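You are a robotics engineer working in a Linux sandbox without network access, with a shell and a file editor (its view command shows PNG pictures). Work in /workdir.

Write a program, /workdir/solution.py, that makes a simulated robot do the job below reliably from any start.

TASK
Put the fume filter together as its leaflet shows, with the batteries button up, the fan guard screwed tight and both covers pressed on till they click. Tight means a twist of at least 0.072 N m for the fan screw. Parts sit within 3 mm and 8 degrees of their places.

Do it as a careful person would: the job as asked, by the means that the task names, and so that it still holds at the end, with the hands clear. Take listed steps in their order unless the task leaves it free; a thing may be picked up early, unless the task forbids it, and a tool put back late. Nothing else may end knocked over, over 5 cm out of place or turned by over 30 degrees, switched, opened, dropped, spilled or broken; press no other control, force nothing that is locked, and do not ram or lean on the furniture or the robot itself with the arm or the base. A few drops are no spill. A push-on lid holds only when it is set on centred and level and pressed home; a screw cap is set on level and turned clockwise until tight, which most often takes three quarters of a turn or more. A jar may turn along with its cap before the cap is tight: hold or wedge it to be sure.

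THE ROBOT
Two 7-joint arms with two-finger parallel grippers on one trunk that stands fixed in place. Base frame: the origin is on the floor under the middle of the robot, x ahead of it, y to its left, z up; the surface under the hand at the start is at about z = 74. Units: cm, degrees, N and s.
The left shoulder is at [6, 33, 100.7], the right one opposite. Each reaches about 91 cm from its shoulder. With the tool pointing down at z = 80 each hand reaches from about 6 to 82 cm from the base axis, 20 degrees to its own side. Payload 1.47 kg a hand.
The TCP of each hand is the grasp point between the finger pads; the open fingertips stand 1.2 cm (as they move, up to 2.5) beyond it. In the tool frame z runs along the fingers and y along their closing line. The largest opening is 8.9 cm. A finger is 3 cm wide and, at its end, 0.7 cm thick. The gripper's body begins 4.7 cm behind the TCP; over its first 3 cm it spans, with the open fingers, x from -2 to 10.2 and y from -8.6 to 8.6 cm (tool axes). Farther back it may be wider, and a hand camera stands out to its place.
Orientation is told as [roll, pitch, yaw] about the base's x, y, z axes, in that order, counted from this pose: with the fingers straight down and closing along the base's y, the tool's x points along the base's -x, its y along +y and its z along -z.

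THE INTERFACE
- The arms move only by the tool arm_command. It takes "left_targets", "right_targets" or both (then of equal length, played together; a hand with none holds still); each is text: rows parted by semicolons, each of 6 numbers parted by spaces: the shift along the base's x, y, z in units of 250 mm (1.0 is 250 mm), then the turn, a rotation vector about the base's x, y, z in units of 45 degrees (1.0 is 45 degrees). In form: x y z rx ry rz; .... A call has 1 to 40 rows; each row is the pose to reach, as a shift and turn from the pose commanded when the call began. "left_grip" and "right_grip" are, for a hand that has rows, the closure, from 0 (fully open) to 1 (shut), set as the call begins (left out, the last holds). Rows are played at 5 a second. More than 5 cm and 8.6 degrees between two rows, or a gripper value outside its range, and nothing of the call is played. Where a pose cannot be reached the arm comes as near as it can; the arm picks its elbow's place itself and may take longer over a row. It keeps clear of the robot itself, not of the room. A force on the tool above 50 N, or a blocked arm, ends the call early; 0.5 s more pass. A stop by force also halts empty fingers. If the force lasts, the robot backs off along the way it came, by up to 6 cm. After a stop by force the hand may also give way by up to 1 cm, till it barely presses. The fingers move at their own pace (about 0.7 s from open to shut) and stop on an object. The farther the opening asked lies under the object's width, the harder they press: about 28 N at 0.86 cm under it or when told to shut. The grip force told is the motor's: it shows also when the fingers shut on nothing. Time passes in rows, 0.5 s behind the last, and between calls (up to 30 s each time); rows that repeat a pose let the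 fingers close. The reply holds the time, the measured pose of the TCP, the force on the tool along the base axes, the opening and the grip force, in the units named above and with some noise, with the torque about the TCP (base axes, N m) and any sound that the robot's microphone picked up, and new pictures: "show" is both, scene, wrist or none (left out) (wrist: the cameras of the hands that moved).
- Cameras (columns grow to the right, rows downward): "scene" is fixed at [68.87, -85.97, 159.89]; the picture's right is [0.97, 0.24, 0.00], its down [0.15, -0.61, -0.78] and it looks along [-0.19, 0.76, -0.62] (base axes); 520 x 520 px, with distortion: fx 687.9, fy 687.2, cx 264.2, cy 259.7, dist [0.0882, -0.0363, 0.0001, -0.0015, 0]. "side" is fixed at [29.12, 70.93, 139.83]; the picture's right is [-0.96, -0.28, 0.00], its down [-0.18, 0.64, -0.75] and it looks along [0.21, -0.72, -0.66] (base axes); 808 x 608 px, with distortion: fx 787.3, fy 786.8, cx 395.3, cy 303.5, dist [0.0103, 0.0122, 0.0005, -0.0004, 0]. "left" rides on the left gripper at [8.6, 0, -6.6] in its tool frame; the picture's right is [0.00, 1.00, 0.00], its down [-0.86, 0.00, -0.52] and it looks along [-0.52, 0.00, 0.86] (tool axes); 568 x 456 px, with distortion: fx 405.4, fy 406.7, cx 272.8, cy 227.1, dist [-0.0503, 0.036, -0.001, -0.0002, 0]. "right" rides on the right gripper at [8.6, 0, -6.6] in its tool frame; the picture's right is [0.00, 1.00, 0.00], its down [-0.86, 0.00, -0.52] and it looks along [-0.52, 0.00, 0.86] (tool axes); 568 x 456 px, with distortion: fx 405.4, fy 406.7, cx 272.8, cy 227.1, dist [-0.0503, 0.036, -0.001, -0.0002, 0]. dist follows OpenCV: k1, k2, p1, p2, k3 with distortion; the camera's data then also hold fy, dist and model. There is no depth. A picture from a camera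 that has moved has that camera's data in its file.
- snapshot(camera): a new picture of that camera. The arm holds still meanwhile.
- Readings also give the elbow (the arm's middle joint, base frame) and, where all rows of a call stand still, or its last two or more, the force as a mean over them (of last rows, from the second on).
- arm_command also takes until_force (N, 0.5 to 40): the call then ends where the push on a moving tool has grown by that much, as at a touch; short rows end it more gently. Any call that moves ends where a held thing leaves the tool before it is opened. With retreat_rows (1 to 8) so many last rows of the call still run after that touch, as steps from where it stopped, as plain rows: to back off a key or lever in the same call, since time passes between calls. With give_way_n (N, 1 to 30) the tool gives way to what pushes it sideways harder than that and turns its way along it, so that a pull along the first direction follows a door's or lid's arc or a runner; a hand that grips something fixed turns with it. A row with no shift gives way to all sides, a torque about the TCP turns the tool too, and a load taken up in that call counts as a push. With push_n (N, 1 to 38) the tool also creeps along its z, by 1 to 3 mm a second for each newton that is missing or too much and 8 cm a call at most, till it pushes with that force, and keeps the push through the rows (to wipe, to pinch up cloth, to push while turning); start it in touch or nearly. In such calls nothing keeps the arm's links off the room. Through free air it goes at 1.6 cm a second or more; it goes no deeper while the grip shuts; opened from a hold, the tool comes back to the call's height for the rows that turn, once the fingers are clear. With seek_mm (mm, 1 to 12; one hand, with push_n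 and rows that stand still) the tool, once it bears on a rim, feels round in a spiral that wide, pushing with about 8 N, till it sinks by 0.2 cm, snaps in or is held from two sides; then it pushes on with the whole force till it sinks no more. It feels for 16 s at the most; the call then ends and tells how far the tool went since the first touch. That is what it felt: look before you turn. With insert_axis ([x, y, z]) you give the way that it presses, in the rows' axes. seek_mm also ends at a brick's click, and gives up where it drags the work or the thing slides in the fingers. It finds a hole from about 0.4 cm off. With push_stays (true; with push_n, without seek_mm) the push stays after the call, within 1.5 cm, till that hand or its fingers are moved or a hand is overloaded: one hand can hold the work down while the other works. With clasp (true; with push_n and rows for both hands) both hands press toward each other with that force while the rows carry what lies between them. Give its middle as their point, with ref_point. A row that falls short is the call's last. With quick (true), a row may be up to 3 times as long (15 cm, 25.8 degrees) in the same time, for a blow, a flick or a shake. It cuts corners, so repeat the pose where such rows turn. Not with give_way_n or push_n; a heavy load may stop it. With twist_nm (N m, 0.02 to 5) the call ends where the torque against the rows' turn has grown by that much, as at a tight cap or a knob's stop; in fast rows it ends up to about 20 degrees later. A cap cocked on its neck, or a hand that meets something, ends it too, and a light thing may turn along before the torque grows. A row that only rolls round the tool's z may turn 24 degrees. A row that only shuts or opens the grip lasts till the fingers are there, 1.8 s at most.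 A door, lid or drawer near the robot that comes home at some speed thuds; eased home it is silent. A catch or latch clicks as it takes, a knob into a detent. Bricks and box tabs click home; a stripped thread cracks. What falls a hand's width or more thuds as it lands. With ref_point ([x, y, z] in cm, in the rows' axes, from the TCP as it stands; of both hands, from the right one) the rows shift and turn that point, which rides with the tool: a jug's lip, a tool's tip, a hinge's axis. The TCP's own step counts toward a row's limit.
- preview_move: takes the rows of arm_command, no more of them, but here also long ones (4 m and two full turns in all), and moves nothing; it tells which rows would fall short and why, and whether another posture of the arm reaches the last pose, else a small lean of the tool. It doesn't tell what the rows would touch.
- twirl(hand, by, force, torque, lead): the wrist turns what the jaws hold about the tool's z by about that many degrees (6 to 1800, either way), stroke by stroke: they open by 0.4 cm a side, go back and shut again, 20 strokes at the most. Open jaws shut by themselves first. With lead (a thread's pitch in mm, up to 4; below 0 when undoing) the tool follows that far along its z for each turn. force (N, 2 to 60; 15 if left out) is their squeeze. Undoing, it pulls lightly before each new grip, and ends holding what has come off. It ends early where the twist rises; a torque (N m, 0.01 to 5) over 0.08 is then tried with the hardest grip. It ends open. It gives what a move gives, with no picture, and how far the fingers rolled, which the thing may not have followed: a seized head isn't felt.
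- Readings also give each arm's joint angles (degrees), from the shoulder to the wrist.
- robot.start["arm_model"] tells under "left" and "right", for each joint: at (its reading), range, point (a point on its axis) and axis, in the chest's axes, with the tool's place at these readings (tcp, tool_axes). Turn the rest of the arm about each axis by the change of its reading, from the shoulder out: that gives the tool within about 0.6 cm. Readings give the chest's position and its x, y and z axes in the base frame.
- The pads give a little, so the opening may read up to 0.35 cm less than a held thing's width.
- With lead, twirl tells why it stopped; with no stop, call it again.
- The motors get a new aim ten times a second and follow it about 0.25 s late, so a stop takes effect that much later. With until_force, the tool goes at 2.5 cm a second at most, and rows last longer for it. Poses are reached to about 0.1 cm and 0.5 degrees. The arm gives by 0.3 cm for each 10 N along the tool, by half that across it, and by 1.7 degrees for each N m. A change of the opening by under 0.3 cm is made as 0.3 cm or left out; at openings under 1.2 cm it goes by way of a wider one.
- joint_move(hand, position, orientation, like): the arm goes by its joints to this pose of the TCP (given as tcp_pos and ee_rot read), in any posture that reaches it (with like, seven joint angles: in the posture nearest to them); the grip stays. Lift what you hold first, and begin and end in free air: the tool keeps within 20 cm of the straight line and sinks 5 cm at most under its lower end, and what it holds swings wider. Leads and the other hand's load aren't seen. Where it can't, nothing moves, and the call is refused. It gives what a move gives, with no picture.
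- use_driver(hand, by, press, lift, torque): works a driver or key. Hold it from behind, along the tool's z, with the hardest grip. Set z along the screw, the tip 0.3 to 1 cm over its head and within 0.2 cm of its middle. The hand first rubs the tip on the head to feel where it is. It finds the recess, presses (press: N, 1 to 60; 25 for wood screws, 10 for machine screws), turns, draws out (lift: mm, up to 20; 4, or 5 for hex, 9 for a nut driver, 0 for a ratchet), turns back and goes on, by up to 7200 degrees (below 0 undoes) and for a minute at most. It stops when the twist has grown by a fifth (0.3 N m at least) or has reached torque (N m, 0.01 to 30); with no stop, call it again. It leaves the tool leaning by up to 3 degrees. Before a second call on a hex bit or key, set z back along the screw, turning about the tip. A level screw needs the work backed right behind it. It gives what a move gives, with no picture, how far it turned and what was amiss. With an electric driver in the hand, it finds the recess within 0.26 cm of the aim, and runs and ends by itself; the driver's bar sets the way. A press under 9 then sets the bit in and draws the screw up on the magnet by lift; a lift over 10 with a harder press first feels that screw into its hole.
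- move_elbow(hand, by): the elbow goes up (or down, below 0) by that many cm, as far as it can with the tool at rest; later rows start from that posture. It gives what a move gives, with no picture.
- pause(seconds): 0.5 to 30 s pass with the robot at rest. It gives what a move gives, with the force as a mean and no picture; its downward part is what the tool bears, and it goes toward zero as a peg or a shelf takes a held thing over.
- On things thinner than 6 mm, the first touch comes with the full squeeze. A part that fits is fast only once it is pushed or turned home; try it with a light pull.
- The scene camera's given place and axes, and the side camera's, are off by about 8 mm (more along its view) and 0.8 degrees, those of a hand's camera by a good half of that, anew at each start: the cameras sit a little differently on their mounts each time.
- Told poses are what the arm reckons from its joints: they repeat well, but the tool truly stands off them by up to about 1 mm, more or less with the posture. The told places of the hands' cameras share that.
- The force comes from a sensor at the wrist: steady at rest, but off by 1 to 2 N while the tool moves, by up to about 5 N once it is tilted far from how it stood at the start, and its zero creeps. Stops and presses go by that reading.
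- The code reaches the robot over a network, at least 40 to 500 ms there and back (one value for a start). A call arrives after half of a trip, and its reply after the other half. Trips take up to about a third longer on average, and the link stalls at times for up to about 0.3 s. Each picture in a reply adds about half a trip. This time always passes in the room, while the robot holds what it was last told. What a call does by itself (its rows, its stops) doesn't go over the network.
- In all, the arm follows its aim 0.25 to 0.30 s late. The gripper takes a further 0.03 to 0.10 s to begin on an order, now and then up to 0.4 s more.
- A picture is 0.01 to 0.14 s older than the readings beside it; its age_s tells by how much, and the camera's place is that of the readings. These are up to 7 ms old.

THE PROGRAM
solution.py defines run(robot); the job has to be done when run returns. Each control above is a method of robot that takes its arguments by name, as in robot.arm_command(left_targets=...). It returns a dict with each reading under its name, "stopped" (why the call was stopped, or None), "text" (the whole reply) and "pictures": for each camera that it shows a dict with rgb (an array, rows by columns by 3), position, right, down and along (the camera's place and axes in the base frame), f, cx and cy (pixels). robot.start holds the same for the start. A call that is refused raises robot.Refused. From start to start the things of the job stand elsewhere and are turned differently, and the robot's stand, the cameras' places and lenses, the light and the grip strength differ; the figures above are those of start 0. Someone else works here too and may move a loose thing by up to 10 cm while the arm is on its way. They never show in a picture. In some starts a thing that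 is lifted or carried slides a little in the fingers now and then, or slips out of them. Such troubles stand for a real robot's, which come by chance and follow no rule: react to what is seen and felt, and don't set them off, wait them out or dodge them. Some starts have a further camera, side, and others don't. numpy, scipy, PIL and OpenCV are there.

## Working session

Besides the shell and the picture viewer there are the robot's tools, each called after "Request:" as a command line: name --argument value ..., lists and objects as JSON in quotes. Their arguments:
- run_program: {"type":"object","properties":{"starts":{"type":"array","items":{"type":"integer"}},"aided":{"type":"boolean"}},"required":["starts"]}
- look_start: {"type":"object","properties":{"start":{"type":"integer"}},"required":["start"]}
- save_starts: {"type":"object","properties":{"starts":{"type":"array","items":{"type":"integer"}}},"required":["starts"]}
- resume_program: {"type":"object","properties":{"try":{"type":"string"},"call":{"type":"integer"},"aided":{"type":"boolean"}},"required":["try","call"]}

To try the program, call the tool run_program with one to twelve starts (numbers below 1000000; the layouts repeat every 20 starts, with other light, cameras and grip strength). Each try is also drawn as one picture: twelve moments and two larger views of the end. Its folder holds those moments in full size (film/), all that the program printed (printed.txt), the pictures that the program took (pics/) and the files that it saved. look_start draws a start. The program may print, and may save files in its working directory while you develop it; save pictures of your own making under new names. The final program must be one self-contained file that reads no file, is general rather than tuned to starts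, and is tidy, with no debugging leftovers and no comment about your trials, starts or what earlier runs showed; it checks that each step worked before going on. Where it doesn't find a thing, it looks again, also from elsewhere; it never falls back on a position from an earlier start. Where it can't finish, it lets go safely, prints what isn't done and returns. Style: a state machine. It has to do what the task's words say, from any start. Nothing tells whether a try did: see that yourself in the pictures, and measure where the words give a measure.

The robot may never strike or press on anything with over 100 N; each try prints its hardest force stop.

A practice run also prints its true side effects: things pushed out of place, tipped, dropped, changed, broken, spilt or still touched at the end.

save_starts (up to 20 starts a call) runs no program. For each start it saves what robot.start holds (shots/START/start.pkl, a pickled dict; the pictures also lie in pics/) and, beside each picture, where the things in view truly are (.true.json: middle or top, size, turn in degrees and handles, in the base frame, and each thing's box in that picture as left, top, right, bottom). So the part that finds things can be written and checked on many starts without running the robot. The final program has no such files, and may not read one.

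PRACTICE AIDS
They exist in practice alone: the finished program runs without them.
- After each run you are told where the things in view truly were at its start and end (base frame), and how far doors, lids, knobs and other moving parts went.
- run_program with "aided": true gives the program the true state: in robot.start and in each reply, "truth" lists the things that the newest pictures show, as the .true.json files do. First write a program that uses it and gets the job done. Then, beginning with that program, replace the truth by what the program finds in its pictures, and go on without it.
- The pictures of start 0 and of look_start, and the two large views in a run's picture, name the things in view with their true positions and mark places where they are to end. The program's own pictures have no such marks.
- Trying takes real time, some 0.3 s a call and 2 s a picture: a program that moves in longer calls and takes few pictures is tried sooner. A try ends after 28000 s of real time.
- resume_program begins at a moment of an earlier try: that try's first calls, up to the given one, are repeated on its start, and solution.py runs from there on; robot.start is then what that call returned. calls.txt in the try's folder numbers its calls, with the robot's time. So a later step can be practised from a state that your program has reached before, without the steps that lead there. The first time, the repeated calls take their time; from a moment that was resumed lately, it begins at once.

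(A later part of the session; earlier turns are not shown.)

```bash
cd /workdir; cat src/d_things.py src/e_calibration.py
```

```text
# --------------------------------------------------------------------------- the things
# The housing's frame lies in the middle of its deck, with x toward the fan.

DECK = 78.5            # where the search for the housing begins
BOARD_TOP, TABLE_TOP, COLLAR = -3.6, -4.5, 0.4
FAN_X, SCREW_Y, WELL_X, WELL_Y = 5.5, 2.7, -7.4, 1.2
SLOTS = ((-4.4, 1.08), (-2.5, 1.68), (-0.3, 1.68))
SLOT_LENGTH = 4.68


def housing_edges():
    edges = Edges.rectangle(np.zeros(3), 18.4, 8.0) + Edges.ring(FAN_X * X, 1.99, 1)
    for side in (-1, 1):
        edges += Edges.ring(np.array([FAN_X, side * SCREW_Y, 0]), 0.245, 1)
        edges += Edges.ring(np.array([WELL_X, side * WELL_Y, COLLAR]), 0.935, 1)
    for x, width in SLOTS:
        edges += Edges.rectangle(np.array([x, 0, COLLAR]), width, SLOT_LENGTH, 1)
    return edges


HOUSING_EDGES = housing_edges()
HOUSING_BOXES = Boxes.spanning((-9.2, 9.2, -4, 4, BOARD_TOP, 0), (-5.2, 1.0, -2.6, 2.6, 0, COLLAR),
                               (-8.7, -6.1, -2.45, 2.45, 0, COLLAR),
                               (2.65, 8.35, -2, 2, 0, COLLAR), (4, 7, -3.75, 3.75, 0, COLLAR))
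BOARD = (-33, 33, -22, 11)
BOARD_BOXES = Boxes.spanning((*BOARD, TABLE_TOP, BOARD_TOP))
BENCH_BOXES = BOARD_BOXES + Boxes.spanning((-80, 80, -60, 60, -12, TABLE_TOP))
UNSEEN_BOXES = Boxes.spanning(  # whatever else may lie beyond the board's ends
    (-80, BOARD[0] - 4, -30, 20, TABLE_TOP, -0.3), (BOARD[1] + 4, 80, -30, 20, TABLE_TOP, -0.3))
BLOCK_BOXES = Boxes.spanning(  # the wooden blocks that are fixed to the board
    (-10.05, 10.05, -3.5, -1.5, BOARD_TOP, -2.9), (-10.05, 10.05, 1.5, 3.5, BOARD_TOP, -2.9),
    (-8.7, -6.7, -4.85, 4.85, BOARD_TOP, -2.9), (6.7, 8.7, -4.85, 4.85, BOARD_TOP, -2.9),
    (13.6, 19.4, -9.7, -7.3, BOARD_TOP, -2.3), (25.3, 27.7, -10.7, -8.3, BOARD_TOP, -0.6),
    (-27.7, -27.05, -7.2, -4.8, BOARD_TOP, -2.5), (-25.95, -25.3, -7.2, -4.8, BOARD_TOP, -2.5))
LEAFLET_WIDTH, LEAFLET_LENGTH, LEAFLET_SLOPE = 42.0, 30.0, 62.0
LEAFLET_BOXES = Boxes.spanning((-LEAFLET_WIDTH / 2, LEAFLET_WIDTH / 2, 0, LEAFLET_LENGTH, -1.5, 0))


@dataclass(eq=False)
class Grip:
    """A way to hold a part: the tool's pose in its frame, with the fingertips level with the
    point that is gripped; they go from least to most deeper."""
    pose: np.ndarray
    width: float
    least: float
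    most: float
    cost: float
    fits: bool = False  # good for fitting the part into its seat

    @property
    def tilt(self):
        return angle_between(self.pose[:3, 2], -Z)

    def tool(self, depth):
        return self.pose @ shift(z=depth - fingertip(self.width))


def approach(across, tilt, offset=0.0, height=0.0, skew=0.0, lean=0.0):
    """The tool on an upright part: closing along one of its axes, tilted about that axis, turned by
    skew and tilted again by lean. It passes the point at a height on the part's axis by offset."""
    return frame(-Z, across, height * Z) @ turn(Y, -tilt) @ turn(Z, skew) @ turn(Y, -lean) @ shift(-offset)


@dataclass(eq=False)
class Kind:
    name: str
    count: int
    size: tuple
    colours: tuple  # names of Shades, the most telling first
    edges: Edges
    skin: np.ndarray
    boxes: Boxes
    turns: list  # the rotations that leave it the same
    rests: list  # the rotations in which it stays on a level surface, the handiest first
    grips: list
    tell: Edges = Edges()  # the edges that tell its top from its foot
    trust: float = 0.15    # how much its colours count against its edges
    bulk: Boxes = None     # of a hollow part, what nothing can reach into

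    @property
    def is_round(self):
        return self.turns is ROUND

    def hull(self):
        """The points on which it may rest."""
        return self.edges.points[::1 + len(self.edges.points) // 250]

    def resting(self, rest):
        """Its pose over a level surface on which it rests in this rotation."""
        return raised(rest, -place(rest, self.edges.points)[:, 2].min())


UPRIGHT, FLAT, ON_EDGE, UPSIDE_DOWN = np.eye(4), turn(Y, 90), turn(X, 90), turn(X, 180)
ROUND = [turn(Z, yaw) for yaw in range(0, 360, 15)]
HALF_TURN = [UPRIGHT, turn(Z, 180)]
ANY_END = HALF_TURN + [UPSIDE_DOWN, turn(Y, 180)]
HEAD, SCREW_TIP = 1.05, -1.3  # the middle of a screw's head and its tip, along the screw


def block_grips(size, bite, fitting, axes=(0, 1)):
    """Grips of a block, at least bite deep; fitting gives the cost of each axis that may fit it."""
    least, most = bite - size[2] / 2, min(size[2] / 2, 2.4 - size[2] / 2)
    grips = [Grip(approach((X, Y)[axis], 0, offset), size[axis], least, most,
                  fitting.get(axis, 0.5) + abs(offset), axis in fitting)
             for axis in axes for offset in (0, 0.4, -0.4)]
    poses = [(approach((X, Y)[axis], side * tilt, offset), 1 + tilt / 30 + abs(offset))
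             for axis in axes for side in (1, -1) for offset in (0, 0.6, -0.6)
             for tilt in (20, 35, 45, 60, 90, 120, 135, 180)]
    poses += [(approach((X, Y)[axis], 90, skew=skew, lean=lean), 5 + abs(lean) / 30)
              for axis in axes for skew in (90, -90) for lean in (0, 20, -20)]
    for pose, cost in poses:
        _, width, length = np.abs(pose[:3, :3].T) @ size
        grips.append(Grip(pose, width, bite - length / 2, min(0.6, 3.4 - length / 2), cost))
    return grips


def screw_grips():
    """A screw is fitted with its head in the pads' corner: so it goes from lying to upright in one move.
    The other grips only move it, and hold it by the head or from end to end."""
    grips = [Grip(approach(Y, tilt, -1.17, HEAD), 0.9, 0.15, 0.3, abs(tilt - 30) / 20, True)
             for tilt in (24, 28, 33, 38)]
    slants = [(0, offset) for offset in (0, 0.8, -0.8, 1.25, -1.25)] + [
        (side * lean, side * 1.15) for lean in (12, 24, 40, 56) for side in (1, -1)]
    for (lean, offset), side in itertools.product(slants, (1, -1)):
        cost = 1 + abs(lean) / 20 + abs(offset) / 4
        grips += [Grip(approach(Y, side * 84, offset, HEAD, skew, lean), 0.9, 0.1, 0.47, cost + abs(skew) / 15)
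                  for skew in (0, 20, -20, 40, -40)]
        grips += [Grip(approach(Y, 84, offset, 0, side * 90, lean), 2.6, 0.1, 0.47, cost + 4)]
    return grips


def block(name, count, size, colours, turns, bite, fitting, marks=Edges()):
    rests = [UPRIGHT, FLAT, ON_EDGE] + [UPSIDE_DOWN] * (turns is HALF_TURN)
    return Kind(name, count, size, colours, Edges.box(np.array(size) - 0.02) + marks, box_skin(size),
                Boxes(np.zeros(3), np.eye(3), np.array(size) / 2), turns, rests, block_grips(size, bite, fitting))


def cap(name, size, colours, bite, fitting, marks=Edges()):
    hollow = Edges.rectangle(-size[2] / 2 * Z, size[0] - 0.45, size[1] - 0.45, 1, -Z)
    top = Boxes((size[2] / 2 - 0.22) * Z, np.eye(3), (size[0] / 2, size[1] / 2, 0.22))
    return replace(block(name, 1, size, colours, HALF_TURN, bite, fitting, marks), tell=hollow, bulk=top)


def opening_edges(top, *rings):
    """The openings in the top of the fan or its guard."""
    edges = Edges.ring(top * Z, 2.1, 1)
    for radius, dark in rings:
        edges += Edges.ring(top * Z, radius, dark)
    for side in (-1, 1):
        edges += Edges.ring(np.array([0, side * SCREW_Y, top]), 0.305, 1)
    return edges


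BATTERY = Kind("battery", 2, (1.8, 1.8, 5.2), ("green",),
               Edges.cylinder(0.9, -2.57, 2.42) + Edges.ring(2.45 * Z, 0.69),
               round_skin(0.9, -2.6, 2.45, ends=False), Boxes.rod(0.9, -2.6, 2.6), ROUND,
               [UPRIGHT, FLAT, UPSIDE_DOWN], block_grips((1.8, 1.8, 5.2), 1.0, {1: 0}, (1,)),
               tell=Edges.ring(2.6 * Z, 0.28, rim=True) + Edges.wall(0.28, 2.45, 2.6))
FILTER = block("yellow filter", 1, (1.0, 4.6, 5.2), ("yellow",), ANY_END, 1.0, {0: 0, 1: 0.6})
FILTER.skin = FILTER.skin[(np.abs(FILTER.skin[:, 0, 1:]) > (1.9, 2.2)).any(1)]  # its frame alone is yellow
CARTRIDGE = block("carbon cartridge", 2, (1.6, 4.6, 5.2), ("dark",), ANY_END, 1.0, {1: 0})
FAN = block("fan", 1, (5.0, 6.8, 1.4), ("orange", "dark"), HALF_TURN, 0.6, {0: 0, 1: 0.2}, opening_edges(0.7))
GUARD = cap("fan guard", (5.6, 7.4, 0.9), ("grille",), 0.45, {0: 0, 1: 0.2},
            opening_edges(0.45, (1.73, -1), (1.5, 1), (1.17, -1), (0.95, 1)))
GUARD.skin = round_skin(2.0, -0.45, 0.45)[-12:]  # the grille alone tells it from the table
BLUE_COVER = cap("blue cover", (6.7, 5.7, 2.4), ("blue",), 1.0, {1: 0})
GREEN_COVER = cap("green cover", (3.1, 5.4, 2.4), ("green",), 1.0, {1: 0})
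HEAD_EDGES = Edges.cylinder(0.45, 0.82, 1.28, 0.1)
SHANK_EDGES = (Edges.wall(0.24, -1.2, 0.8, spacing=0.12) + Edges.ring(SCREW_TIP * Z, 0.16, normal=-Z, rim=True)
               + Edges(core=Boxes.rod(0.39, 0.84, 1.26)))
SCREW = Kind("screw", 2, (0.9, 0.9, 2.6), ("shiny",), HEAD_EDGES + SHANK_EDGES,
             np.r_[round_skin(0.45, 0.8, 1.3, 0.2), round_skin(0.24, SCREW_TIP, 0.8, 0.2, False)],
             Boxes.rod(0.45, 0.8, 1.3) + Boxes.rod(0.24, SCREW_TIP, 0.8), ROUND,
             [turn(Y, 84), UPSIDE_DOWN], screw_grips(), trust=0.3)


def handle_edges():
    """The driver's handle: square with round corners, black between a yellow collar and cap."""
    heights = np.array([-0.25, 0.05, 0.3, 0.77, 1.0, 1.25, 1.5, 1.8, 2.1, 2.4, 2.7, 3.0, 3.3, 3.6,
                        3.95, 4.25, 4.45, 4.6, 4.69, 4.74])
    radii = np.array([1.24, 1.34, 1.31, 1.25, 1.32, 1.41, 1.47, 1.54, 1.57, 1.59, 1.59, 1.59, 1.59, 1.6,
                      1.61, 1.53, 1.34, 1.07, 0.58, 0.02])
    outs = compass(36)
    outs = outs / (np.abs(outs) ** 2.8).sum(1, keepdims=True) ** (1 / 2.8) * (0.97, 1.03, 1)
    return (Edges.skin(radii[:, None, None] * outs + heights[:, None, None] * Z, {3: 1, 14: -1})
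            + Edges.ring(heights[0] * Z, 1.3, normal=-Z, rim=True)
            + Edges(core=Boxes.rod(1.05, -0.2, 4.4) + Boxes.rod(1.33, 1.9, 4.1)))


DRIVER_TIP = -4.75
DRIVER = Kind("screwdriver", 1, (3.1, 3.3, 9.5), ("yellow", "dark"),
              handle_edges() + Edges.cylinder(0.25, DRIVER_TIP + 0.4, -0.3),
              np.r_[round_skin(1.6, 1.3, 4.6, 0.6), round_skin(1.3, -0.25, 1.3, 0.6, False)],
              Boxes.rod(1.7, 1.4, 4.75) + Boxes.rod(1.35, -0.3, 1.4) + Boxes.rod(0.3, DRIVER_TIP, -0.3),
              [UPRIGHT], [turn(axis, 88) for axis in (Y, X, -Y, -X)],
              [Grip(approach(across, tilt, 0, 2.9), 3.3, 1.0 - abs(tilt) / 60,
                    2.2 - abs(tilt) / 40, abs(tilt) / 20, abs(tilt) < 90)
               for across in (X, Y, -X, -Y) for tilt in (0, 30, -30, 45, -45, 60, -60, 90, -90)])
KINDS = (DRIVER, FAN, BLUE_COVER, GREEN_COVER, GUARD, BATTERY, CARTRIDGE, FILTER, SCREW)  # as searched for
STAND = shift(26.5, -9.5, BOARD_TOP - DRIVER_TIP)


@dataclass(eq=False)
class Part:
    kind: Kind
    pose: np.ndarray
    fitted: bool = False

    @property
    def boxes(self):
        return self.kind.boxes.at(self.pose)


# --------------------------------------------------------------------------- calibration

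def finger_edges():
    """The outline of the open fingers as the hand's camera sees it, in the tool frame."""
    edges = Edges()
    for side in (-1, 1):
        for start, end, dark in FINGER_OUTLINE:
            start, end = (np.add(p, (0, OPEN / 2, fingertip(OPEN))) * (1, side, 1) for p in (start, end))
            edges += Edges.line(start, end, X, -Z, dark * (1, side, 1), 0.1)
    return edges


FINGER_OUTLINE = (((-1.1, 0, -0.095), (1.1, 0, -0.095), -Z), ((-1.48, 0, -0.4), (-1.48, 0, -3.0), X),
                  ((1.6, 0.675, -0.4), (1.6, 0.675, -1.7), -Y), ((1.45, 0.2, -0.082), (1.45, 0.7, -0.082), -Z))
FINGER_EDGES = finger_edges()


def plan_view(view, pose, half_size, scale):
    """A view laid flat on the xy plane of a pose, and where that shows something."""
    xs, ys = (np.arange(-half, half + 1e-6, 1 / scale) for half in half_size)
    points = place(pose, np.stack([*np.meshgrid(xs, ys), np.zeros((len(ys), len(xs)))], -1))
    pixels = view.project(points)
    return view.sample(pixels, view.soft), view.inside(pixels) & (view.sample(pixels, view.free) > 0)


def spot_housing(view):
    """The housing's rough pose in a view and how well it matches, from 0 to 1."""
    scale, half = 5, 34
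    middle = view.on_level(view.centre, DECK)[0]
    picture, shown = plan_view(view, shift(*middle), (half, half), scale)
    shade = np.log(picture[..., 2] + 10)
    shade = np.where(shown, shade, np.median(shade[shown])).astype(np.float32)
    x, y = np.meshgrid(np.arange(-50, 51) / scale, np.arange(-24, 25) / scale)
    pattern = np.where((np.abs(x) < 9.2) & (np.abs(y) < 4), 1.0, 0.5)
    pattern[(np.hypot(x - FAN_X, y) < 2) | (np.hypot(x - WELL_X, np.abs(y) - WELL_Y) < 0.94)] = 0.2
    for slot_x, width in SLOTS:
        pattern[(np.abs(x - slot_x) < width / 2) & (np.abs(y) < SLOT_LENGTH / 2)] = 0.0
    pattern = cv2.GaussianBlur(pattern.astype(np.float32), (0, 0), 0.8)
    grain = np.random.default_rng(0).normal(0, 0.03, shade.shape).astype(np.float32)
    best = (None, 0.0)
    for yaw in range(0, 360, 5):
        spin = cv2.getRotationMatrix2D((half * scale, half * scale), yaw, 1)
        turned = cv2.warpAffine(shade, spin, shade.shape, borderMode=cv2.BORDER_REPLICATE) + grain
        _, match, _, (column, row) = cv2.minMaxLoc(
            cv2.matchTemplate(turned, pattern, cv2.TM_CCOEFF_NORMED))
        if match > best[1]:
            offset = shift((column + 50) / scale - half, (row + 24) / scale - half)
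            best = (shift(*middle) @ turn(Z, yaw) @ offset, match)
    return best


def mark_housing(view, housing):
    """The housing's edges in a view whose camera may sit well off its told place."""
    guesses = [view.pose @ nudge((0, 0, depth, 0, 0, roll)) @ inverse(view.pose) @ housing
               for depth in (-0.7, 0, 0.7) for roll in (-1, 0, 1)]
    fits = [fit_pose([view], HOUSING_EDGES, guess, (3,) * 6, FAR, view.fingers(0.6)) for guess in guesses]
    return max(fits, key=lambda fit: fit.share)


def calibrate(views, housing):
    """Sets one hand's mount from its views of the housing and of its own open fingers.
    Returns the housing's pose, or None where too few views show it."""
    mount = views[0].mount
    fits = [mark_housing(view, housing) for view in views]
    seen = [fit.marks[0] for fit in fits if fit.share > 0.75 and fit.count > 200]
    if len(seen) < 4:
        return None

    spreads = np.ravel([(0.6,) * 6, (0.1, 0.1, 0.04, 0.03, 0.03, 0.1), (2, 2, 1, 0.1, 0.1, 3)]
                       + [(0.04,) * 3 + (0.08,) * 3] * len(seen))

    def errors(values, fingers):
        camera, tool, pose, *wobbles = (nudge(step) for step in values.reshape(-1, 6))
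        return np.concatenate(
            [marks.errors(housing @ pose, marks.view.told @ camera @ wobble)
             for marks, wobble in zip(seen, wobbles)]
            + [marks.errors(inverse(LENS) @ tool, camera) for marks in fingers])

    def improved(values, scale, fingers):
        weights = np.concatenate([marks.weights for marks in seen + fingers])
        values = values + robust_solve(lambda more: errors(values + more, fingers),
                                       weights, spreads, scale, values)
        mount.camera, mount.tool = nudge(values[:6]), nudge(values[6:12])
        return values

    values = np.zeros(len(spreads))
    for scale in (100, 20, 3, 1):
        values = improved(values, scale, [])
    for reach, slide in ((8, 16), (8, 0), (5, 0), (3, 0), (2, 0)):
        fingers = [find_marks(view, FINGER_EDGES, view.tool, reach, Boxes(), slide) for view in views]
        values = improved(values, 0.7 * reach, fingers)
    deck = place(housing, [[(x, y, 0) for x in range(-8, 3) for y in (-3.3, 3.3)]])
    mount.white = np.median([marks.view.sample(marks.view.project(deck), marks.view.tint)[0]
                             for marks in seen], (0, 1))
    return housing @ nudge(values[12:18])


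def spot_leaflet(views, housing):
    """The pose of the leaflet's foot: the first long edge behind the board. None if there is none."""
    scale, half, found = 10, (36, 3), []
    for yaw in np.arange(-4, 4.1, 0.5):
        strip = housing @ shift(0, 15, TABLE_TOP) @ turn(Z, yaw)
        steps = shown = 0
        for view in views:
            picture, seen = plan_view(view, strip, half, scale)
            shade, seen = np.log(picture.mean(2) + 4), seen[3:] & seen[:-3]
            steps, shown = steps + seen * np.clip(shade[3:] - shade[:-3], -0.15, 0.15), shown + seen
        runs = ndimage.uniform_filter1d(steps / np.maximum(shown, 1), int(LEAFLET_WIDTH * scale), 1, mode="constant")
        runs *= np.linspace(1.25, 0.75, len(runs))[:, None]
        row, column = np.unravel_index(runs.argmax(), runs.shape)
        found.append((runs.max(), strip @ shift(column / scale - half[0], (row + 1.5) / scale - half[1])))
    strength, foot = max(found, key=lambda entry: entry[0])
    return foot @ turn(X, LEAFLET_SLOPE) if strength > 0.03 else None
```

```bash
cd /workdir; cat src/f_search.py
```

```text
# --------------------------------------------------------------------------- finding the parts

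class Trouble(Exception):
    """A step did not work out."""


class NoWay(Trouble):
    """The arm cannot get to a pose."""


class World:
    """What is known of the bench."""

    def __init__(self):
        self.housing = self.leaflet = None
        self.parts = []
        self.mishaps = []          # the transfers in which taking a part has failed
        self.guard_missed = False  # whether a view has lately failed to show the guard in its seat

    def level(self, height):
        return self.housing[2, 3] + height

    def loose(self, kind):
        return [part for part in self.parts if part.kind is kind and not part.fitted]

    def follow(self, views, without=None, screens=Boxes()):
        """Brings the place of the board, with all that is on it, up to date from views of the housing."""
        edges = sum((part.kind.edges.at(inverse(self.housing) @ part.pose) for part in self.parts
                     if part.fitted and part.kind not in (SCREW, DRIVER) and part is not without), HOUSING_EDGES)
        fit = refit(views, edges, self.housing, (0.15, 0.15, 1e-3, 1e-3, 1e-3, 0.25), self.screens(without) + screens)
        note("housing", six(inverse(self.housing) @ fit.pose), round(fit.share, 2), fit.count); show(views[-1], edges, fit.pose, "housing")  #DEV
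        if fit.share > 0.5 and fit.count > 50:
            for part in self.parts:
                part.pose = fit.pose @ inverse(self.housing) @ part.pose
            self.housing = fit.pose

    def screw_hole(self, screw, views, screens=Boxes()):
        """The top of the guard's hole that is nearest to a pose, as the views show it; None where
        they do not show the guard."""
        guard = next(part for part in self.parts if part.kind is GUARD)
        fit = refit(views, GUARD.edges, guard.pose, (0.15, 0.15, 0.03, 0.2, 0.2, 1),
                    self.screens(guard) + screens)
        note("guard", six(inverse(guard.pose) @ fit.pose), round(fit.share, 2), fit.count); show(views[0], GUARD.edges, fit.pose, "guard")  #DEV
        if fit.share < 0.45:
            self.guard_missed = True
            return None
        holes = place(fit.pose, [(0, side * SCREW_Y, GUARD.size[2] / 2) for side in (1, -1)])
        return min(holes, key=lambda hole: np.linalg.norm(hole - screw[:3, 3]))

    def has_screw(self, seat, views):
        """Whether the views show a screw's seat, and none of them shows it empty."""
        shown = [(view, hole) for view in views if (hole := self.screw_hole(seat, [view])) is not None]
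        return bool(shown) and not any(looks_empty(view, hole) for view, hole in shown)

    def stands_plainly(self, part):
        """Whether a part stands upright on the board, with its middle well within the edge."""
        pose = inverse(self.housing) @ part.pose
        return (pose[2, 2] > 0.999 and abs(pose[2, 3] - part.kind.size[2] / 2 - BOARD_TOP) < 0.2
                and (pose[:2, 3] - 1 > BOARD[::2]).all() and (pose[:2, 3] + 1 < BOARD[1::2]).all())

    def fixtures(self, without=None):
        """The blocks, the housing and the parts that are in their seats."""
        return sum((part.boxes for part in self.parts if part.fitted and part is not without),
                   (HOUSING_BOXES + BLOCK_BOXES).at(self.housing))

    def things(self, without=None):
        """All that stands on the bench."""
        boxes = self.fixtures(without) + LEAFLET_BOXES.at(self.leaflet)
        return sum((part.boxes for part in self.parts if not part.fitted and part is not without), boxes)

    def screens(self, without=None):
        """What may hide a part's edges."""
        return (self.things(without) + BOARD_BOXES.at(self.housing)).grown(-0.08)

    def floor(self, points, without=None):
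        """The height of what lies under each point, loose parts aside."""
        x, y, _ = np.moveaxis(place(inverse(self.housing), points), -1, 0)
        corners = (self.fixtures(without).at(inverse(self.housing)) + BOARD_BOXES).corners()
        height = np.full(x.shape, TABLE_TOP)
        for low, high in zip(corners.min(1), corners.max(1)):
            over = (x > low[0]) & (x < high[0]) & (y > low[1]) & (y < high[1])
            height[over] = np.maximum(height[over], high[2])
        return self.level(height)

    def within(self, points):
        """Which points lie on or round the board, and before the leaflet."""
        x, y, _ = np.moveaxis(place(inverse(self.housing), points), -1, 0)
        along, _, before = np.moveaxis(place(inverse(self.leaflet), points), -1, 0)
        return ((x > BOARD[0] - 12) & (x < BOARD[1] + 14) & (y > BOARD[2] - 5) & (y < BOARD[3] + 12)
                & ((before > 0.1) | (np.abs(along) > LEAFLET_WIDTH / 2 + 1)))


class Shades:
    """For each pixel of a view, from 0 to 1, how well it fits the look of each kind of part."""

    def __init__(self, view, world):
        self.free = view.free > 0
        self.greener, self.bluer = np.moveaxis(view.tint - view.mount.white.astype(np.float32), 2, 0).copy()
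        self.light = np.log(view.soft.max(2) + 10)
        plain = np.log(view.rgb.mean(2) + 10)
        self.detail = np.abs(cv2.GaussianBlur(plain, (0, 0), 0.6) - cv2.GaussianBlur(plain, (0, 0), 1.6))
        self.scale = view.focal[0] / (view.eye[2] - world.level(BOARD_TOP))  # pixels to a cm
        self.housing = view.outline(HOUSING_BOXES.at(world.housing)) > 0
        self.wood = view.covered(BOARD_BOXES.at(world.housing)) & ~self.housing
        self.table = ~(self.wood | self.housing | view.covered(LEAFLET_BOXES.at(world.leaflet)))

    def usual(self, image, surface):
        chosen = surface & self.free
        return np.percentile(image[chosen], 60) if chosen.any() else 0.0

    def thin(self, image, across):
        """By how much streaks and spots up to so many cm across stand over their ground."""
        disc = cv2.getStructuringElement(cv2.MORPH_ELLIPSE, (2 * round(across * self.scale / 2) + 1,) * 2)
        return cv2.morphologyEx(image, cv2.MORPH_TOPHAT, disc)

    def green(self):
        return ramp(self.greener - 0.6 * self.bluer, 0.13, 0.24) * ramp(self.greener, 0.06, 0.18)

    def blue(self):
        return ramp(self.bluer, 0.28, 0.45) * ramp(self.bluer - self.greener, 0.1, 0.25)

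    def yellow(self):
        return ramp(self.bluer - 1.3 * self.greener, -0.38, -0.58)

    def orange(self):
        return ramp(self.greener - 0.25 * self.bluer, -0.14, -0.22)

    def grey(self):
        """Neither coloured nor wood."""
        wood = min(self.usual(self.bluer, self.wood), -0.3)
        return (ramp(self.bluer, wood + 0.05, wood + 0.2) * (1 - self.blue)
                * ramp(self.greener - self.bluer, 0.3, 0.2) * (1 - self.green))

    def dark(self):
        darker = self.wood.astype(np.float32)
        for surface in (self.housing, self.table):
            darker[surface] = ramp(self.light[surface] - self.usual(self.light, surface), -0.1, -0.45)
        return self.grey * darker

    def grille(self):
        slots = cv2.GaussianBlur(self.thin(-self.light, 0.6), (0, 0), 0.4 * self.scale)
        return ramp(slots, 0.03, 0.15) * cv2.GaussianBlur(self.grey, (0, 0), 0.4 * self.scale)

    def shiny(self):
        detail = cv2.GaussianBlur(self.detail, (0, 0), 1.1)
        busy = ramp(detail - 1.3 * np.median(detail), 0.003, 0.025)
        corners = cv2.cornerMinEigenVal(self.light, 2 * round(0.8 * self.scale) + 1)
        compact = ramp(np.sqrt(np.maximum(corners, 0)) * self.scale, 0.08, 0.25)  # no part of a long line
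        gleam = np.where(self.wood, self.thin(self.bluer, 1.5), 0.5 * self.thin(self.light, 1.3))
        return compact * (0.4 * busy + 0.6 * ramp(gleam, 0.03, 0.25) * np.minimum(1, 0.3 + 2 * busy))


def off_rest(kind, pose):
    """How many degrees a pose leans from the nearest in which the part rests on a level surface."""
    return angle_between(nearest_up(kind, pose), pose[2, :3])


def nearest_up(kind, pose):
    """The part's own axis that would point up if it settled from this pose."""
    if kind.is_round:
        ups = [np.r_[unit(pose[2, :2] + 1e-9) * np.linalg.norm(rest[2, :2]), rest[2, 2]] for rest in kind.rests]
    else:
        ups = [(rest @ spin)[2, :3] for rest in kind.rests for spin in kind.turns]
    return max(ups, key=lambda up: up @ pose[2, :3])


def is_level(kind, pose):
    return off_rest(kind, pose) < 3


class Search:
    """Looks for one kind of part in some views: first by its colours, then by its edges."""

    def __init__(self, world, kind, views, without=None):
        self.world, self.kind, self.views, self.without = world, kind, views, without
        self.screens = world.screens(without)
        self.votes = {view: self.votes_of(view, kind.colours) for view in views}

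    def votes_of(self, view, colours):
        """For each pixel, from -1 to 1, whether it shows such a part; 0 where it cannot tell."""
        view.shades = view.shades or Shades(view, self.world)
        likeness = np.max([getattr(view.shades, colour) for colour in colours], 0)
        known = sum((part.boxes for part in self.world.parts if part is not self.without),
                    BLOCK_BOXES.at(self.world.housing))
        clear = view.free * (1 - view.outline(known.grown(0.1)))
        return cv2.GaussianBlur(((2 * likeness - 1) * clear).astype(np.float32), (0, 0), 0.8)

    def seeds(self, most, thorough):
        """The patches that look most like the part: a point of each, and from where it was seen."""
        found, span = [], sorted(self.kind.size)[1]
        for view in self.views:
            votes = self.votes[view] if thorough else (
                self.votes_of(view, self.kind.colours[:1]) * (view.shades.wood + 0.6 * view.shades.table))
            votes = np.maximum(votes, 0)[::2, ::2]
            blur = max(0.25 * span, 0.35) * view.shades.scale / 2
            weight = cv2.GaussianBlur(votes, (0, 0), blur) - 0.8 * cv2.GaussianBlur(votes, (0, 0), 3 * blur)
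            peaks = (weight == ndimage.maximum_filter(weight, int(2 * blur) + 3)) & (weight > 0.02)
            pixels = [2 * pixel for pixel in np.argwhere(peaks)[:, ::-1] if view.inside(2 * pixel, 12)]
            for column, row in pixels:
                point = view.on_level((column, row), self.world.level(BOARD_TOP + min(self.kind.size) / 2))[0]
                found.append((weight[row // 2, column // 2], point, view.eye))
        seeds = []
        for _, point, eye in sorted(found, key=lambda entry: -entry[0]):
            if self.world.within(point) and all(np.linalg.norm(point - other) > 0.4 * span + 1 for other, _ in seeds):
                seeds.append((point, eye))
        return seeds[:most]

    def best_views(self, point, most=4):
        """The nearest views that show a point."""
        shown = [view for view in self.views if view.inside(view.project(point), 15)
                 and not (view.fingers() + self.screens).hide(view.eye, point[None])[0]]
        return sorted(shown, key=lambda view: np.linalg.norm(view.eye - point))[:most]

    def attitudes(self, leaning):
        """Rotations to try: the part's rests, or else the leans between them, at all yaws."""
        kind = self.kind
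        if leaning:
            leans = (22, 45, 68) + (112, 135) * (kind in (SCREW, DRIVER))
            rests = [turn(axis, lean) for axis in (Y, X)[:2 - kind.is_round] for lean in leans]
        else:
            rests = kind.rests[:2 if kind.is_round else 3]
        upright = [kind.is_round and abs(rest[2, 2]) > 0.99 for rest in rests]
        whole = leaning or kind in (SCREW, DRIVER)
        return [turn(Z, yaw) @ rest for rest, same in zip(rests, upright)
                for yaw in range(0, 1 if same else 360 if whole else 180, 15 if leaning else 10)]

    def levels(self, point, eye):
        """The heights of the surfaces on which a part that is seen along this ray may rest."""
        heights = self.world.level(np.arange(TABLE_TOP, 4, 0.5))
        ray = eye + np.outer((heights - eye[2]) / (point[2] - eye[2]), point - eye)
        points = ray[:, None] + 1.2 * compass(4)
        floors = self.world.floor(points, self.without)
        over = points[..., 2] - floors
        return np.unique(np.round(floors[(over > 0) & (over < max(self.kind.size) / 2 + 0.5)], 2))[:3]

    def evidence(self, pose, view, shifts, edges=None):
        """How well a view bears out a pose, for each of some shifts of it:
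        by the given edges alone, else by all of the part's edges and colours."""
        middle, trust = pose[:3, 3], 0.0 if edges else self.kind.trust
        edges, skin = (edges or self.kind.edges).at(pose), self.kind.skin @ pose[:3, :3].T
        areas = skin[:, 1] @ unit(view.eye - middle)
        some, patches = (np.flatnonzero(shown) for shown in (edges.facing(view.eye), areas > 0))
        some, patches = some[::1 + len(some) // 70], patches[::1 + len(patches) // 50]
        points, count = np.r_[edges.points[some], middle + skin[patches, 0]], len(some)
        pixels = view.project(points)
        ways = view.project(points[:count] + 0.01 * edges.ways[some]) - pixels[:count]
        layers = np.round(np.arctan2(ways[:, 0], -ways[:, 1]) * 8 / np.pi).astype(int) % 8
        shown = view.inside(pixels) & ~self.screens.hide(view.eye, points + 0.03 * (view.eye - points))
        moves = view.project(middle + shifts) - view.project(middle)
        columns, rows = (np.clip((pixels[:, None, k] + moves[:, k] + 0.5).astype(int), 0, view.size[k] - 1)
                         for k in (0, 1))
        shown = shown[:, None] * view.free[rows, columns]
        edged = view.slopes[layers[:, None], rows[:count], columns[:count]].astype(float) * shown[:count]
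        coloured = self.votes[view][rows[count:], columns[count:]] * shown[count:]
        return edged.sum(0) / max(count, 1) + trust * areas[patches] @ coloured / (areas[patches].sum() + 1e-6)

    def guesses(self, point, eye, views, leaning, most=5):
        """The poses near a seed that the views bear out best."""
        steps = np.linspace(-1, 1, 17) * (0.4 + max(self.kind.size) / 4.5)
        shifts = np.array([(x, y, 0) for x in steps for y in steps])
        found = []
        for level, attitude in itertools.product(self.levels(point, eye), self.attitudes(leaning)):
            height = level - place(attitude, self.kind.hull)[:, 2].min()
            pose = placed_at(attitude, eye + (point - eye) * (height - eye[2]) / (point[2] - eye[2]))
            merits = sum(self.evidence(pose, view, shifts) for view in views)
            found.append((merits.max(), shift(*shifts[merits.argmax()]) @ pose))
        found.sort(key=lambda entry: -entry[0])
        return [pose for merit, pose in found[:most] if merit > 0.6 * found[0][0]]

    def polished(self, pose, views, leaning):
        """A guess moved in ever smaller steps to where the evidence is greatest, and its merit."""
        slants = range(-leaning, leaning + 1)
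        ways = np.array(list(itertools.product(range(-3, 4), range(-3, 4), slants)))
        for size in (1.0, 0.6, 0.35, 0.2):
            tries, shifts = [], 0.1 * size * ways
            for yaw, lean in itertools.product((0, -1, 1), slants):
                spin = turn(Z, 5 * size * yaw) @ turn(np.cross(Z, pose[:3, 2]) + 1e-9, 9 * size * lean)
                turned = placed_at(spin @ pose, pose[:3, 3])
                merits = sum(self.evidence(turned, view, shifts) for view in views) / len(views)
                tries.append((merits.max(), shift(*shifts[merits.argmax()]) @ turned))
            merit, pose = max(tries, key=lambda entry: entry[0])
        ends = np.outer((-2.7, 2.7), unit(pose[:3, 2] * (1, 1, 0) + 1e-9))
        beyond = sum(self.evidence(pose, view, ends) for view in views) / len(views)
        return pose, 2 * (merit - max(0.0, beyond.max()))  # a rib or a line of print runs on past its ends

    def marked(self, edges, pose, views):
        """Some edges at a pose, with what the views show near them."""
        return Fit(pose, [find_marks(view, edges, pose, 3, self.screens + view.fingers()) for view in views])

    def proof(self, pose, views):
        """From 0 to 1, how plainly the views show both the head and the shank of a screw."""
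        head, shank = (np.mean([self.evidence(pose, view, np.zeros((1, 3)), edges) for view in views])
                       for edges in (HEAD_EDGES, SHANK_EDGES))
        fit = self.marked(SCREW.edges, pose, views)
        return (min(head / 0.21, shank / 0.35, 1) + min(fit.support(1.2) / max(0.6 * fit.count, 1), 1)) / 2

    def levelled(self, pose):
        """The nearest pose in which the part rests on a level surface."""
        way = pose[:3, :3] @ nearest_up(self.kind, pose)
        level = placed_at(turn(np.cross(way, Z) + 1e-9, angle_between(way, Z)) @ pose, pose[:3, 3])
        floors = self.world.floor(pose[:3, 3] + 0.3 * compass(4), self.without)
        drops = floors - place(level, self.kind.edges.points)[:, 2].min()
        return raised(level, drops[np.abs(drops).argmin()])

    def fitted(self, guess, views, spreads, pivot=None, rounds=NEAR):
        """A guess moved onto the edges in the views, and its merit from 0 to 1."""
        fit = fit_pose(views, self.kind.edges, guess, spreads, rounds, self.screens, pivot)
        skin, votes, areas = self.kind.skin @ fit.pose[:3, :3].T, 0.0, 1e-6
        for view in views:
            pixels = view.project(fit.pose[:3, 3] + skin[:, 0])
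            shown = np.maximum(skin[:, 1] @ unit(view.eye - fit.pose[:3, 3]), 0) * view.inside(pixels)
            votes, areas = votes + shown @ view.sample(pixels[None], self.votes[view])[0], areas + shown.sum()
        return fit.pose, fit.share * (0.75 + 0.25 * votes / areas)

    def track(self, pose, views):
        """A known pose brought up to date, and its merit. Its height and lean are kept."""
        if self.kind is SCREW:
            return self.polished(pose, views, False)
        lean = 0.03 if is_level(self.kind, pose) and self.kind is not DRIVER else 2.0
        yaw = 0.01 if self.kind.is_round and abs(pose[2, 2]) > 0.99 else 6.0
        return self.fitted(pose, views, (0.4, 0.4, 0.01 + lean / 20, lean, lean, yaw))

    def refined(self, guess, views):
        """The best pose near a guess, and its merit; lying level unless the views speak against it."""
        if self.kind is SCREW:
            pose, merit = self.polished(guess, views, not is_level(SCREW, guess))
        else:
            pose, merit = self.fitted(guess, views, (0.4, 0.4, 0.15, 5, 5, 8))
        level = self.levelled(pose)
        found = [] if is_level(self.kind, pose) and distance(level, pose) < 0.35 else [(pose, merit)]
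        if off_rest(self.kind, pose) < 20:
            found.append(self.track(level, views))
        if self.kind is SCREW:
            found = [(pose, merit * ramp(self.proof(pose, views), 0.65, 0.95)) for pose, merit in found]
        return max(found, key=self.rank)

    def rank(self, entry):
        """A merit, less what makes the pose unlikely."""
        kind, (pose, merit) = self.kind, entry
        sunk = (kind.bulk or kind.boxes).at(pose).grown(-0.2).gap(self.screens) < 0
        if sunk or kind.boxes.at(pose).gap(self.screens + BENCH_BOXES.at(self.world.housing)) > 0.5:
            return merit - 1
        vain = sum(distance(pose, mishap.pose) < 1 for mishap in self.world.mishaps)
        return (merit - 0.07 * (vain + (not is_level(kind, pose)))
                - 0.05 * (abs(nearest_up(kind, pose)[2] ** 2 - kind.rests[0][2, 2] ** 2) > 0.5))

    def righted(self, pose, views):
        """The pose or its turn upside down, whichever the telling edges bear out better."""
        def telling(candidate):
            fit = self.marked(self.kind.tell, candidate, views)
            return fit.support(1.5) - 0.4 * fit.count + candidate[2, 2]
        flips = [] if self.kind in (SCREW, DRIVER) else [pose @ UPSIDE_DOWN]
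        return max([pose] + flips, key=telling)

    def around(self, point, eye, thorough=True, hints=()):
        """The best pose near a seed and its rank, or None. Hints are poses that the part may be near."""
        views = self.best_views(point)
        if not views:
            return None
        found = [self.refined(self.fitted(hint, views, (1, 1, 1, 15, 15, 15), rounds=WIDE)[0], views)
                 for hint in hints if self.kind is not SCREW]
        found += [self.refined(guess, views) for guess in self.guesses(point, eye, views[:3], False)]
        if max(map(self.rank, found), default=0.0) < 0.72 and (thorough or len(self.levels(point, eye)) != 1):
            found += [self.refined(guess, views) for guess in self.guesses(point, eye, views[:3], True)]
        best = max(found, key=self.rank, default=None)
        return best and (best[0], self.rank(best) - 0.2 * (len(views) == 1))

    def best(self, thorough, shunned=()):
        """The likeliest pose of such a part and its rank, or None."""
        found = []
        for point, eye in self.seeds(12 if thorough else 6, thorough):
            entry = self.around(point, eye, thorough)
            if entry and all(distance(entry[0], pose) > 1.5 for pose in shunned):
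                found.append(entry)
                if entry[1] > 0.6 and is_level(self.kind, entry[0]):
                    break
        return likeliest(found)

    def near(self, point, hints):
        """The likeliest pose of such a part at or round a point and its rank, or None."""
        found = self.around(point, self.views[0].eye, True, hints)
        return found if found and found[1] > 0.6 else likeliest((found, self.best(True)))

    def misses(self, pose):
        """Whether the views show a pose's place, but no such part there."""
        views = self.best_views(pose[:3, 3])
        return bool(views) and self.track(pose, views)[1] < 0.25

    def in_stand(self):
        """The likeliest pose of the driver in its stand, where it may lean a little, and its merit."""
        tip = self.world.housing @ STAND @ shift(z=DRIVER_TIP)
        views = self.best_views(place(tip, -2 * DRIVER_TIP * Z))
        if not views:
            return self.world.housing @ STAND, 0.0
        leans = [UPRIGHT] + [turn(axis, 3) for axis in compass(4)]
        return likeliest(self.fitted(tip @ lean @ turn(Z, yaw) @ shift(z=-DRIVER_TIP), views,
                                     (0.05, 0.05, 0.03, 2, 2, 10), tip)
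                         for lean in leans for yaw in range(-20, 160, 30))


def likeliest(entries):
    return max(filter(None, entries), key=lambda entry: entry[1], default=None)


def looks_empty(view, hole):
    """Whether a screw hole in the guard shows as a dark spot."""
    inside, around = (view.sample(view.project(hole + points)[None], view.soft)[0].mean(1)
                      for points in (np.r_[0.08 * compass(12), 0.2 * compass(12)], 0.55 * compass(24)))
    note("hole", round(np.percentile(inside, 85) / np.percentile(around, 60), 2))  #DEV
    return np.percentile(inside, 85) < 0.78 * np.percentile(around, 60)
```

```bash
cd /workdir; cat src/g_planning.py
```

```text
# --------------------------------------------------------------------------- planning

TRAVEL_HEIGHT = 6.7  # over the board: clear of any part that stands on it
CARRYING_STEP = 3.0  # from one row to the next


class Space:
    """The room that one hand has among the things."""

    def __init__(self, world, hand, without=None):
        self.world, self.hand = world, hand
        self.things = world.things(without)
        if not any(part.kind is DRIVER for part in world.parts):
            self.things += DRIVER.boxes.at(world.housing @ STAND)
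        self.solids = self.things + (BENCH_BOXES + UNSEEN_BOXES).at(world.housing) + ARM_BASES

    def room(self, tool, width, load=Boxes(), enough=1.0):
        """The gap that hand, load and arm keep beyond their margins; -inf out of reach."""
        reached = posture(self.hand, tool)
        if reached is None:
            return -math.inf
        width = round(width, 1)
        room = (finger_boxes(width) + load).at(tool).gap(self.things, enough)
        if room > 0:
            room = min(room, hand_boxes(width).at(tool).gap(self.solids, enough + 0.4) - 0.4)
        if room > 0:
            room = min(room, arm_boxes(reached[1], tool).gap(self.things, enough + 1) - 1)
        return room

    def room_along(self, poses, width, load=Boxes()):
        room = 1.0
        for pose in poses:
            room = min(room, self.room(pose, width, load))
            if room <= 0:
                break
        return room

    def arc(self, start, end, count):
        """So many poses on the tool's way from start to end when the joints turn evenly."""
        first, last = (posture(self.hand, pose)[0] for pose in (start, end))
        return [forward(self.hand, first + share * (last - first))[0] for share in np.arange(1, count + 1) / count]

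    def between(self, start, end):
        """Poses on the straight way from start to end, turning as the joints would;
        None where the arm cannot follow them."""
        if any(posture(self.hand, pose) is None for pose in (start, end)):
            return None
        count = math.ceil(max(distance(start, end) / CARRYING_STEP, 1e-6))
        while True:
            poses = [placed_at(turned, shifted[:3, 3]) for turned, shifted
                     in zip(self.arc(start, end, count)[:-1], straight(start, end, count))] + [end]
            swing = max(swivel(a, b) for a, b in zip([start] + poses, poses))
            if swing < 8:
                break
            count = math.ceil(count * swing / 7.5)
        postures = [posture(self.hand, pose) for pose in [start] + poses]
        if any(reached is None for reached in postures):
            return None
        return poses if np.abs(np.diff([angles for angles, _ in postures], axis=0)).max() < 30 else None

    def swings(self, start, leg, width):
        """As few poses of a leg as will do when the joints swing from each to the next."""
        arc, half = self.arc(start, leg[-1], len(leg)), len(leg) // 2
        if not half or (min(pose[2, 3] for pose in arc) > min(start[2, 3], leg[-1][2, 3]) - 0.8
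                        and max(map(distance, arc, leg)) < 14
                        and self.room_along(arc, width) > 0.7 * self.room_along(leg, width)):
            return leg[-1:]
        return self.swings(start, leg[:half], width) + self.swings(leg[half - 1], leg[half:], width)

    def route(self, start, end, width, load=Boxes()):
        """Legs of poses that lead from start to end over the things, or None."""
        if posture(self.hand, end) is None:
            return None
        wanted = 0.7 * max(0.01, min(self.room(pose, width, load) for pose in (start, end)))
        shoulder = np.array([6.0, 33 * SIDE[self.hand], 0.0])
        low = [(finger_boxes(round(width, 1)) + load).at(pose).corners()[..., 2].min()
               for pose in (start, end)]
        for rise, back in sorted(itertools.product((0, 3, 6, 10, 15), (0, 4, 9, 16)), key=sum):
            level = self.world.level(BOARD_TOP + TRAVEL_HEIGHT + rise)
            stops = [raised(pose, max(0.0, level - under)) for pose, under in zip((start, end), low)]
            stops = [shift(*back * unit((shoulder - pose[:3, 3]) * (1, 0.5, 0))) @ pose for pose in stops]
            legs = [self.between(a, b) for a, b in zip([start] + stops, stops + [end])
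                    if not np.allclose(a, b, atol=1e-3)]
            if None not in legs and all(self.room_along(leg, width, load) >= wanted for leg in legs):
                return legs
        return None


def straight(start, end, count):
    """So many poses on the shortest way from start to end, the last at end."""
    spin, way = rotation_vector(end @ inverse(start)), end[:3, 3] - start[:3, 3]
    return [placed_at(nudge(np.r_[0, 0, 0, spin * share]) @ start, start[:3, 3] + way * share)
            for share in np.arange(1, count + 1) / count]


def squared(kind, hold):
    """How a part at this pose in the tool ends up once the pads have centred and aligned it."""
    own = np.abs(hold[1, :3]).argmax()
    across = kind.is_round and abs(hold[1, 2]) < 0.75
    old = hold[:3, 2 if kind.is_round else own]
    new = old * (1, 0, 1) if across else Y * np.sign(old[1])
    point = place(hold, HEAD * Z * (kind is SCREW and across))
    return shift(*point * (1, 0, 1)) @ turn(np.cross(old, new) + 1e-12, angle_between(old, new)) @ shift(*-point) @ hold


@dataclass
class Transfer:
    """How one hand takes a part and puts it somewhere."""
    hand: str
    part: Part
    grip: Grip
    pose: np.ndarray  # the part's pose, or a turn of it that looks the same
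    take: np.ndarray  # the tool's pose when the fingers shut
    opening: float
    cost: float
    goal: np.ndarray = None  # where the part is to be let go, in the housing's frame

    @property
    def hold(self):
        return squared(self.part.kind, inverse(self.take) @ self.pose)


class Planner:
    """Finds grips and places for one part."""

    def __init__(self, world, part, tools):
        self.world, self.part, self.kind, self.tools = world, part, part.kind, tools
        self.spaces = {hand: Space(world, hand, part) for hand in HANDS}

    def deepest(self, pose, grip, floor=None):
        """How deep the fingers may go on the part at a pose before they meet the floor under it."""
        tool, width = pose @ grip.tool(0), round(grip.width, 1)
        if tool[2, 2] > -0.3:
            return -math.inf
        tips = (finger_boxes(width) + finger_boxes(min(OPEN, width + 1))).at(tool).corners()[::2].reshape(-1, 3)
        gap = (tips[:, 2] - (floor or self.world.floor(tips, self.part))).min()
        return min(grip.most, (gap - (0.0 if self.kind is SCREW else 0.17)) / -tool[2, 2])

    def hover(self, take, opening):
        """The tool's pose from which the part is looked at first."""
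        hover = take @ shift(z=-6.5)
        lowest = finger_boxes(round(opening, 1)).at(hover).corners()[..., 2].min()
        return raised(hover, max(0.0, self.world.level(BOARD_TOP + TRAVEL_HEIGHT) - lowest))

    def room_to_take(self, hand, take, width, opening):
        space = self.spaces[hand]
        return min(space.room_along([take] + straight(take, self.hover(take, opening), 3), opening),
                   space.room_along([take, raised(take, 3.0)], width))

    def effort(self, hand, pose):
        """A cost for poses far from where the hand is, near the end of its reach, or tried in vain."""
        angles = posture(hand, pose)[0]
        tight = np.clip(1 - np.minimum(angles - JOINT_RANGE[:, 0], JOINT_RANGE[:, 1] - angles) / 15, 0, 1)
        now = self.tools[hand]
        vain = sum(distance(pose, tried.take) < 1.5 and swivel(pose, tried.take) < 20 for tried in self.world.mishaps)
        return 0.6 * tight.sum() + min(distance(pose, now), 10) / 60 + min(swivel(pose, now), 90) / 300 + vain

    def taking(self, hand, pose, grip, most):
        """The best way to take the part at a pose with a grip, at most so deep; None if there is none."""
        ways = []
        if self.kind.is_round and abs(pose[2, 2]) < 0.99:
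            pose = frame(pose[:3, 2], np.cross(Z, pose[:3, 2]), pose[:3, 3])
        for variant in (pose @ spin for spin in self.kind.turns):
            roll = abs(variant[2] @ grip.pose[:, 1])
            if roll > (0.3 if self.kind.is_round else 0.45):
                continue
            depth = min(most, self.deepest(variant, grip))
            if depth < grip.least:
                continue
            take = variant @ grip.tool(depth)
            span = 2 * np.abs(place(inverse(take) @ variant, self.kind.hull)[:, 1]).max()
            for spare in (1.8, 0.9):
                opening = min(OPEN, max(grip.width, span) + spare)
                room = self.room_to_take(hand, take, grip.width, opening)
                if room > 0.2:
                    cost = grip.cost + 2.8 - room - spare + most - depth + 3 * roll + self.effort(hand, take)
                    ways.append(Transfer(hand, self.part, grip, variant, take, opening, cost))
                if room > 0.2 or room == -math.inf:
                    break
        return cheapest(ways)

    def putting(self, transfer, goals):
        """The transfer with the best of the goals, or None where the hand has no room at any."""
        space, hold, width, ways = self.spaces[transfer.hand], transfer.hold, transfer.grip.width, []
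        for goal in goals:
            put = goal @ inverse(hold)
            above = straight(put, raised(put, 3.5 + self.kind.size[2]), 3)
            room = min(space.room(put, width), space.room_along([put] + above, min(OPEN, width + 0.7)))
            if room > 0.08:
                ways.append(replace(transfer, goal=inverse(self.world.housing) @ goal,
                                    cost=transfer.cost + 1 - room + self.effort(transfer.hand, put) / 2))
        return cheapest(ways)

    def transfers(self, pose, goals, grips, floor):
        """Transfers from a pose to one of the goals, over a floor: the best for each grip and hand."""
        for grip in sorted(grips, key=lambda grip: grip.cost):
            most = self.deepest(goals[0], grip, self.world.level(floor))
            for hand in HANDS if most >= grip.least else ():
                transfer = self.taking(hand, pose, grip, most)
                transfer = transfer and self.putting(transfer, goals)
                if transfer:
                    yield transfer

    def fitting(self, seat, pose=None):
        """The best transfer straight to a seat, which is given in the housing's frame; or None."""
        goals = [self.world.housing @ seat @ spin for spin in self.kind.turns if spin[2, 2] > 0]
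        return cheapest(self.transfers(self.part.pose if pose is None else pose, goals,
                                       [grip for grip in self.kind.grips if grip.fits], COLLAR + 0.05))

    def driving_attitude(self, hand, head, hold):
        """The tool's attitude for driving a screw: upright if the arm reaches that, else leaning a little."""
        inward = np.cross(head - (6, 33 * SIDE[hand], 0), Z)
        for lean in range(7):
            attitude = turn(inward, lean) @ facing(hand, 90)
            pose = placed_at(attitude, head - attitude[:3, :3] @ place(hold, DRIVER_TIP * Z))
            if self.spaces[hand].room_along([pose, raised(pose, 3.0)], DRIVER.size[1]) > 0:
                return attitude
        return None

    def driving(self, screws):
        """The best way to take the driver from behind, by a hand that reaches these screws; or None."""
        ways = []
        for hand, grip in itertools.product(HANDS, (grip for grip in DRIVER.grips if grip.tilt < 1)):
            transfer = self.part.pose[2, 2] > 0.98 and self.taking(hand, self.part.pose, grip, grip.most)
            attitudes = [self.driving_attitude(hand, place(screw, -SCREW_TIP * Z), transfer.hold)
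                         for screw in screws] if transfer else [None]
            if all(attitude is not None for attitude in attitudes):
                lean = max(angle_between(attitude[:3, 2], -Z) for attitude in attitudes)
                back = frame(Z, (inverse(self.world.housing) @ transfer.pose)[:3, 1], STAND[:3, 3])
                ways.append(replace(transfer, cost=transfer.cost + lean, goal=back))
        return cheapest(ways)

    def spots(self, rest):
        """Free places on the board for the part in a rest, the roomiest near the housing first."""
        things, found, spots = self.spaces["right"].things, [], []
        probe = Boxes.rod(0.5, 0.2, 3.0)
        reach = np.linalg.norm(place(rest, self.kind.hull)[:, :2], axis=1).max()
        for x, y in itertools.product(range(-27, 28, 3), range(-18, 8, 3)):
            spot = self.world.housing @ shift(x, y, BOARD_TOP)
            room = probe.at(spot).gap(things, 9.0) - reach
            if room > 0.6:
                found.append((math.hypot(x, y + 12) / 6 - min(room, 4.5), spot))
        for _, spot in sorted(found, key=lambda entry: entry[0]):
            if all(distance(spot, other) > 5 for other in spots):
                spots.append(spot)
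        return spots[:8]

    def prospect(self, seat, pose, handy):
        """What the next transfer would cost from a pose: to the seat from a handy rest, else upright."""
        if handy:
            transfer = self.fitting(seat, pose)
        else:
            transfer = cheapest(self.taking(hand, pose, grip, grip.most) for hand in HANDS
                                for grip in self.kind.grips if abs(grip.tilt - 45) < 1)
        return transfer.cost if transfer else math.inf

    def placings(self, seat):
        """Groups of poses in which the part would be good to be had: one group for each spot and rest."""
        for rest in (rest for rest in self.kind.rests if rest[2, 2] > -0.5):
            for spot in self.spots(rest):
                poses = [spot @ turn(Z, yaw) @ self.kind.resting(rest) for yaw in range(0, 360, 30)]
                period = 12 if rest[2, 2] < 0.99 else 1 if self.kind.is_round else 6
                costs = [self.prospect(seat, pose, rest is self.kind.rests[0]) for pose in poses[:period]]
                good = [pose for pose, cost in zip(poses, itertools.cycle(costs)) if cost < min(costs) + 0.5]
                if good:
                    yield good

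    def staging(self, seat):
        """A transfer to a free place from which the part is better to be had, or None."""
        grips = [grip for grip in self.kind.grips
                 if any(self.taking(hand, self.part.pose, grip, grip.most) for hand in HANDS)]
        for goals in self.placings(seat) if grips else ():
            transfer = cheapest(itertools.islice(self.transfers(self.part.pose, goals, grips, BOARD_TOP), 6))
            if transfer:
                return transfer
        return None


def cheapest(transfers):
    return min(filter(None, transfers), key=lambda transfer: transfer.cost, default=None)
```

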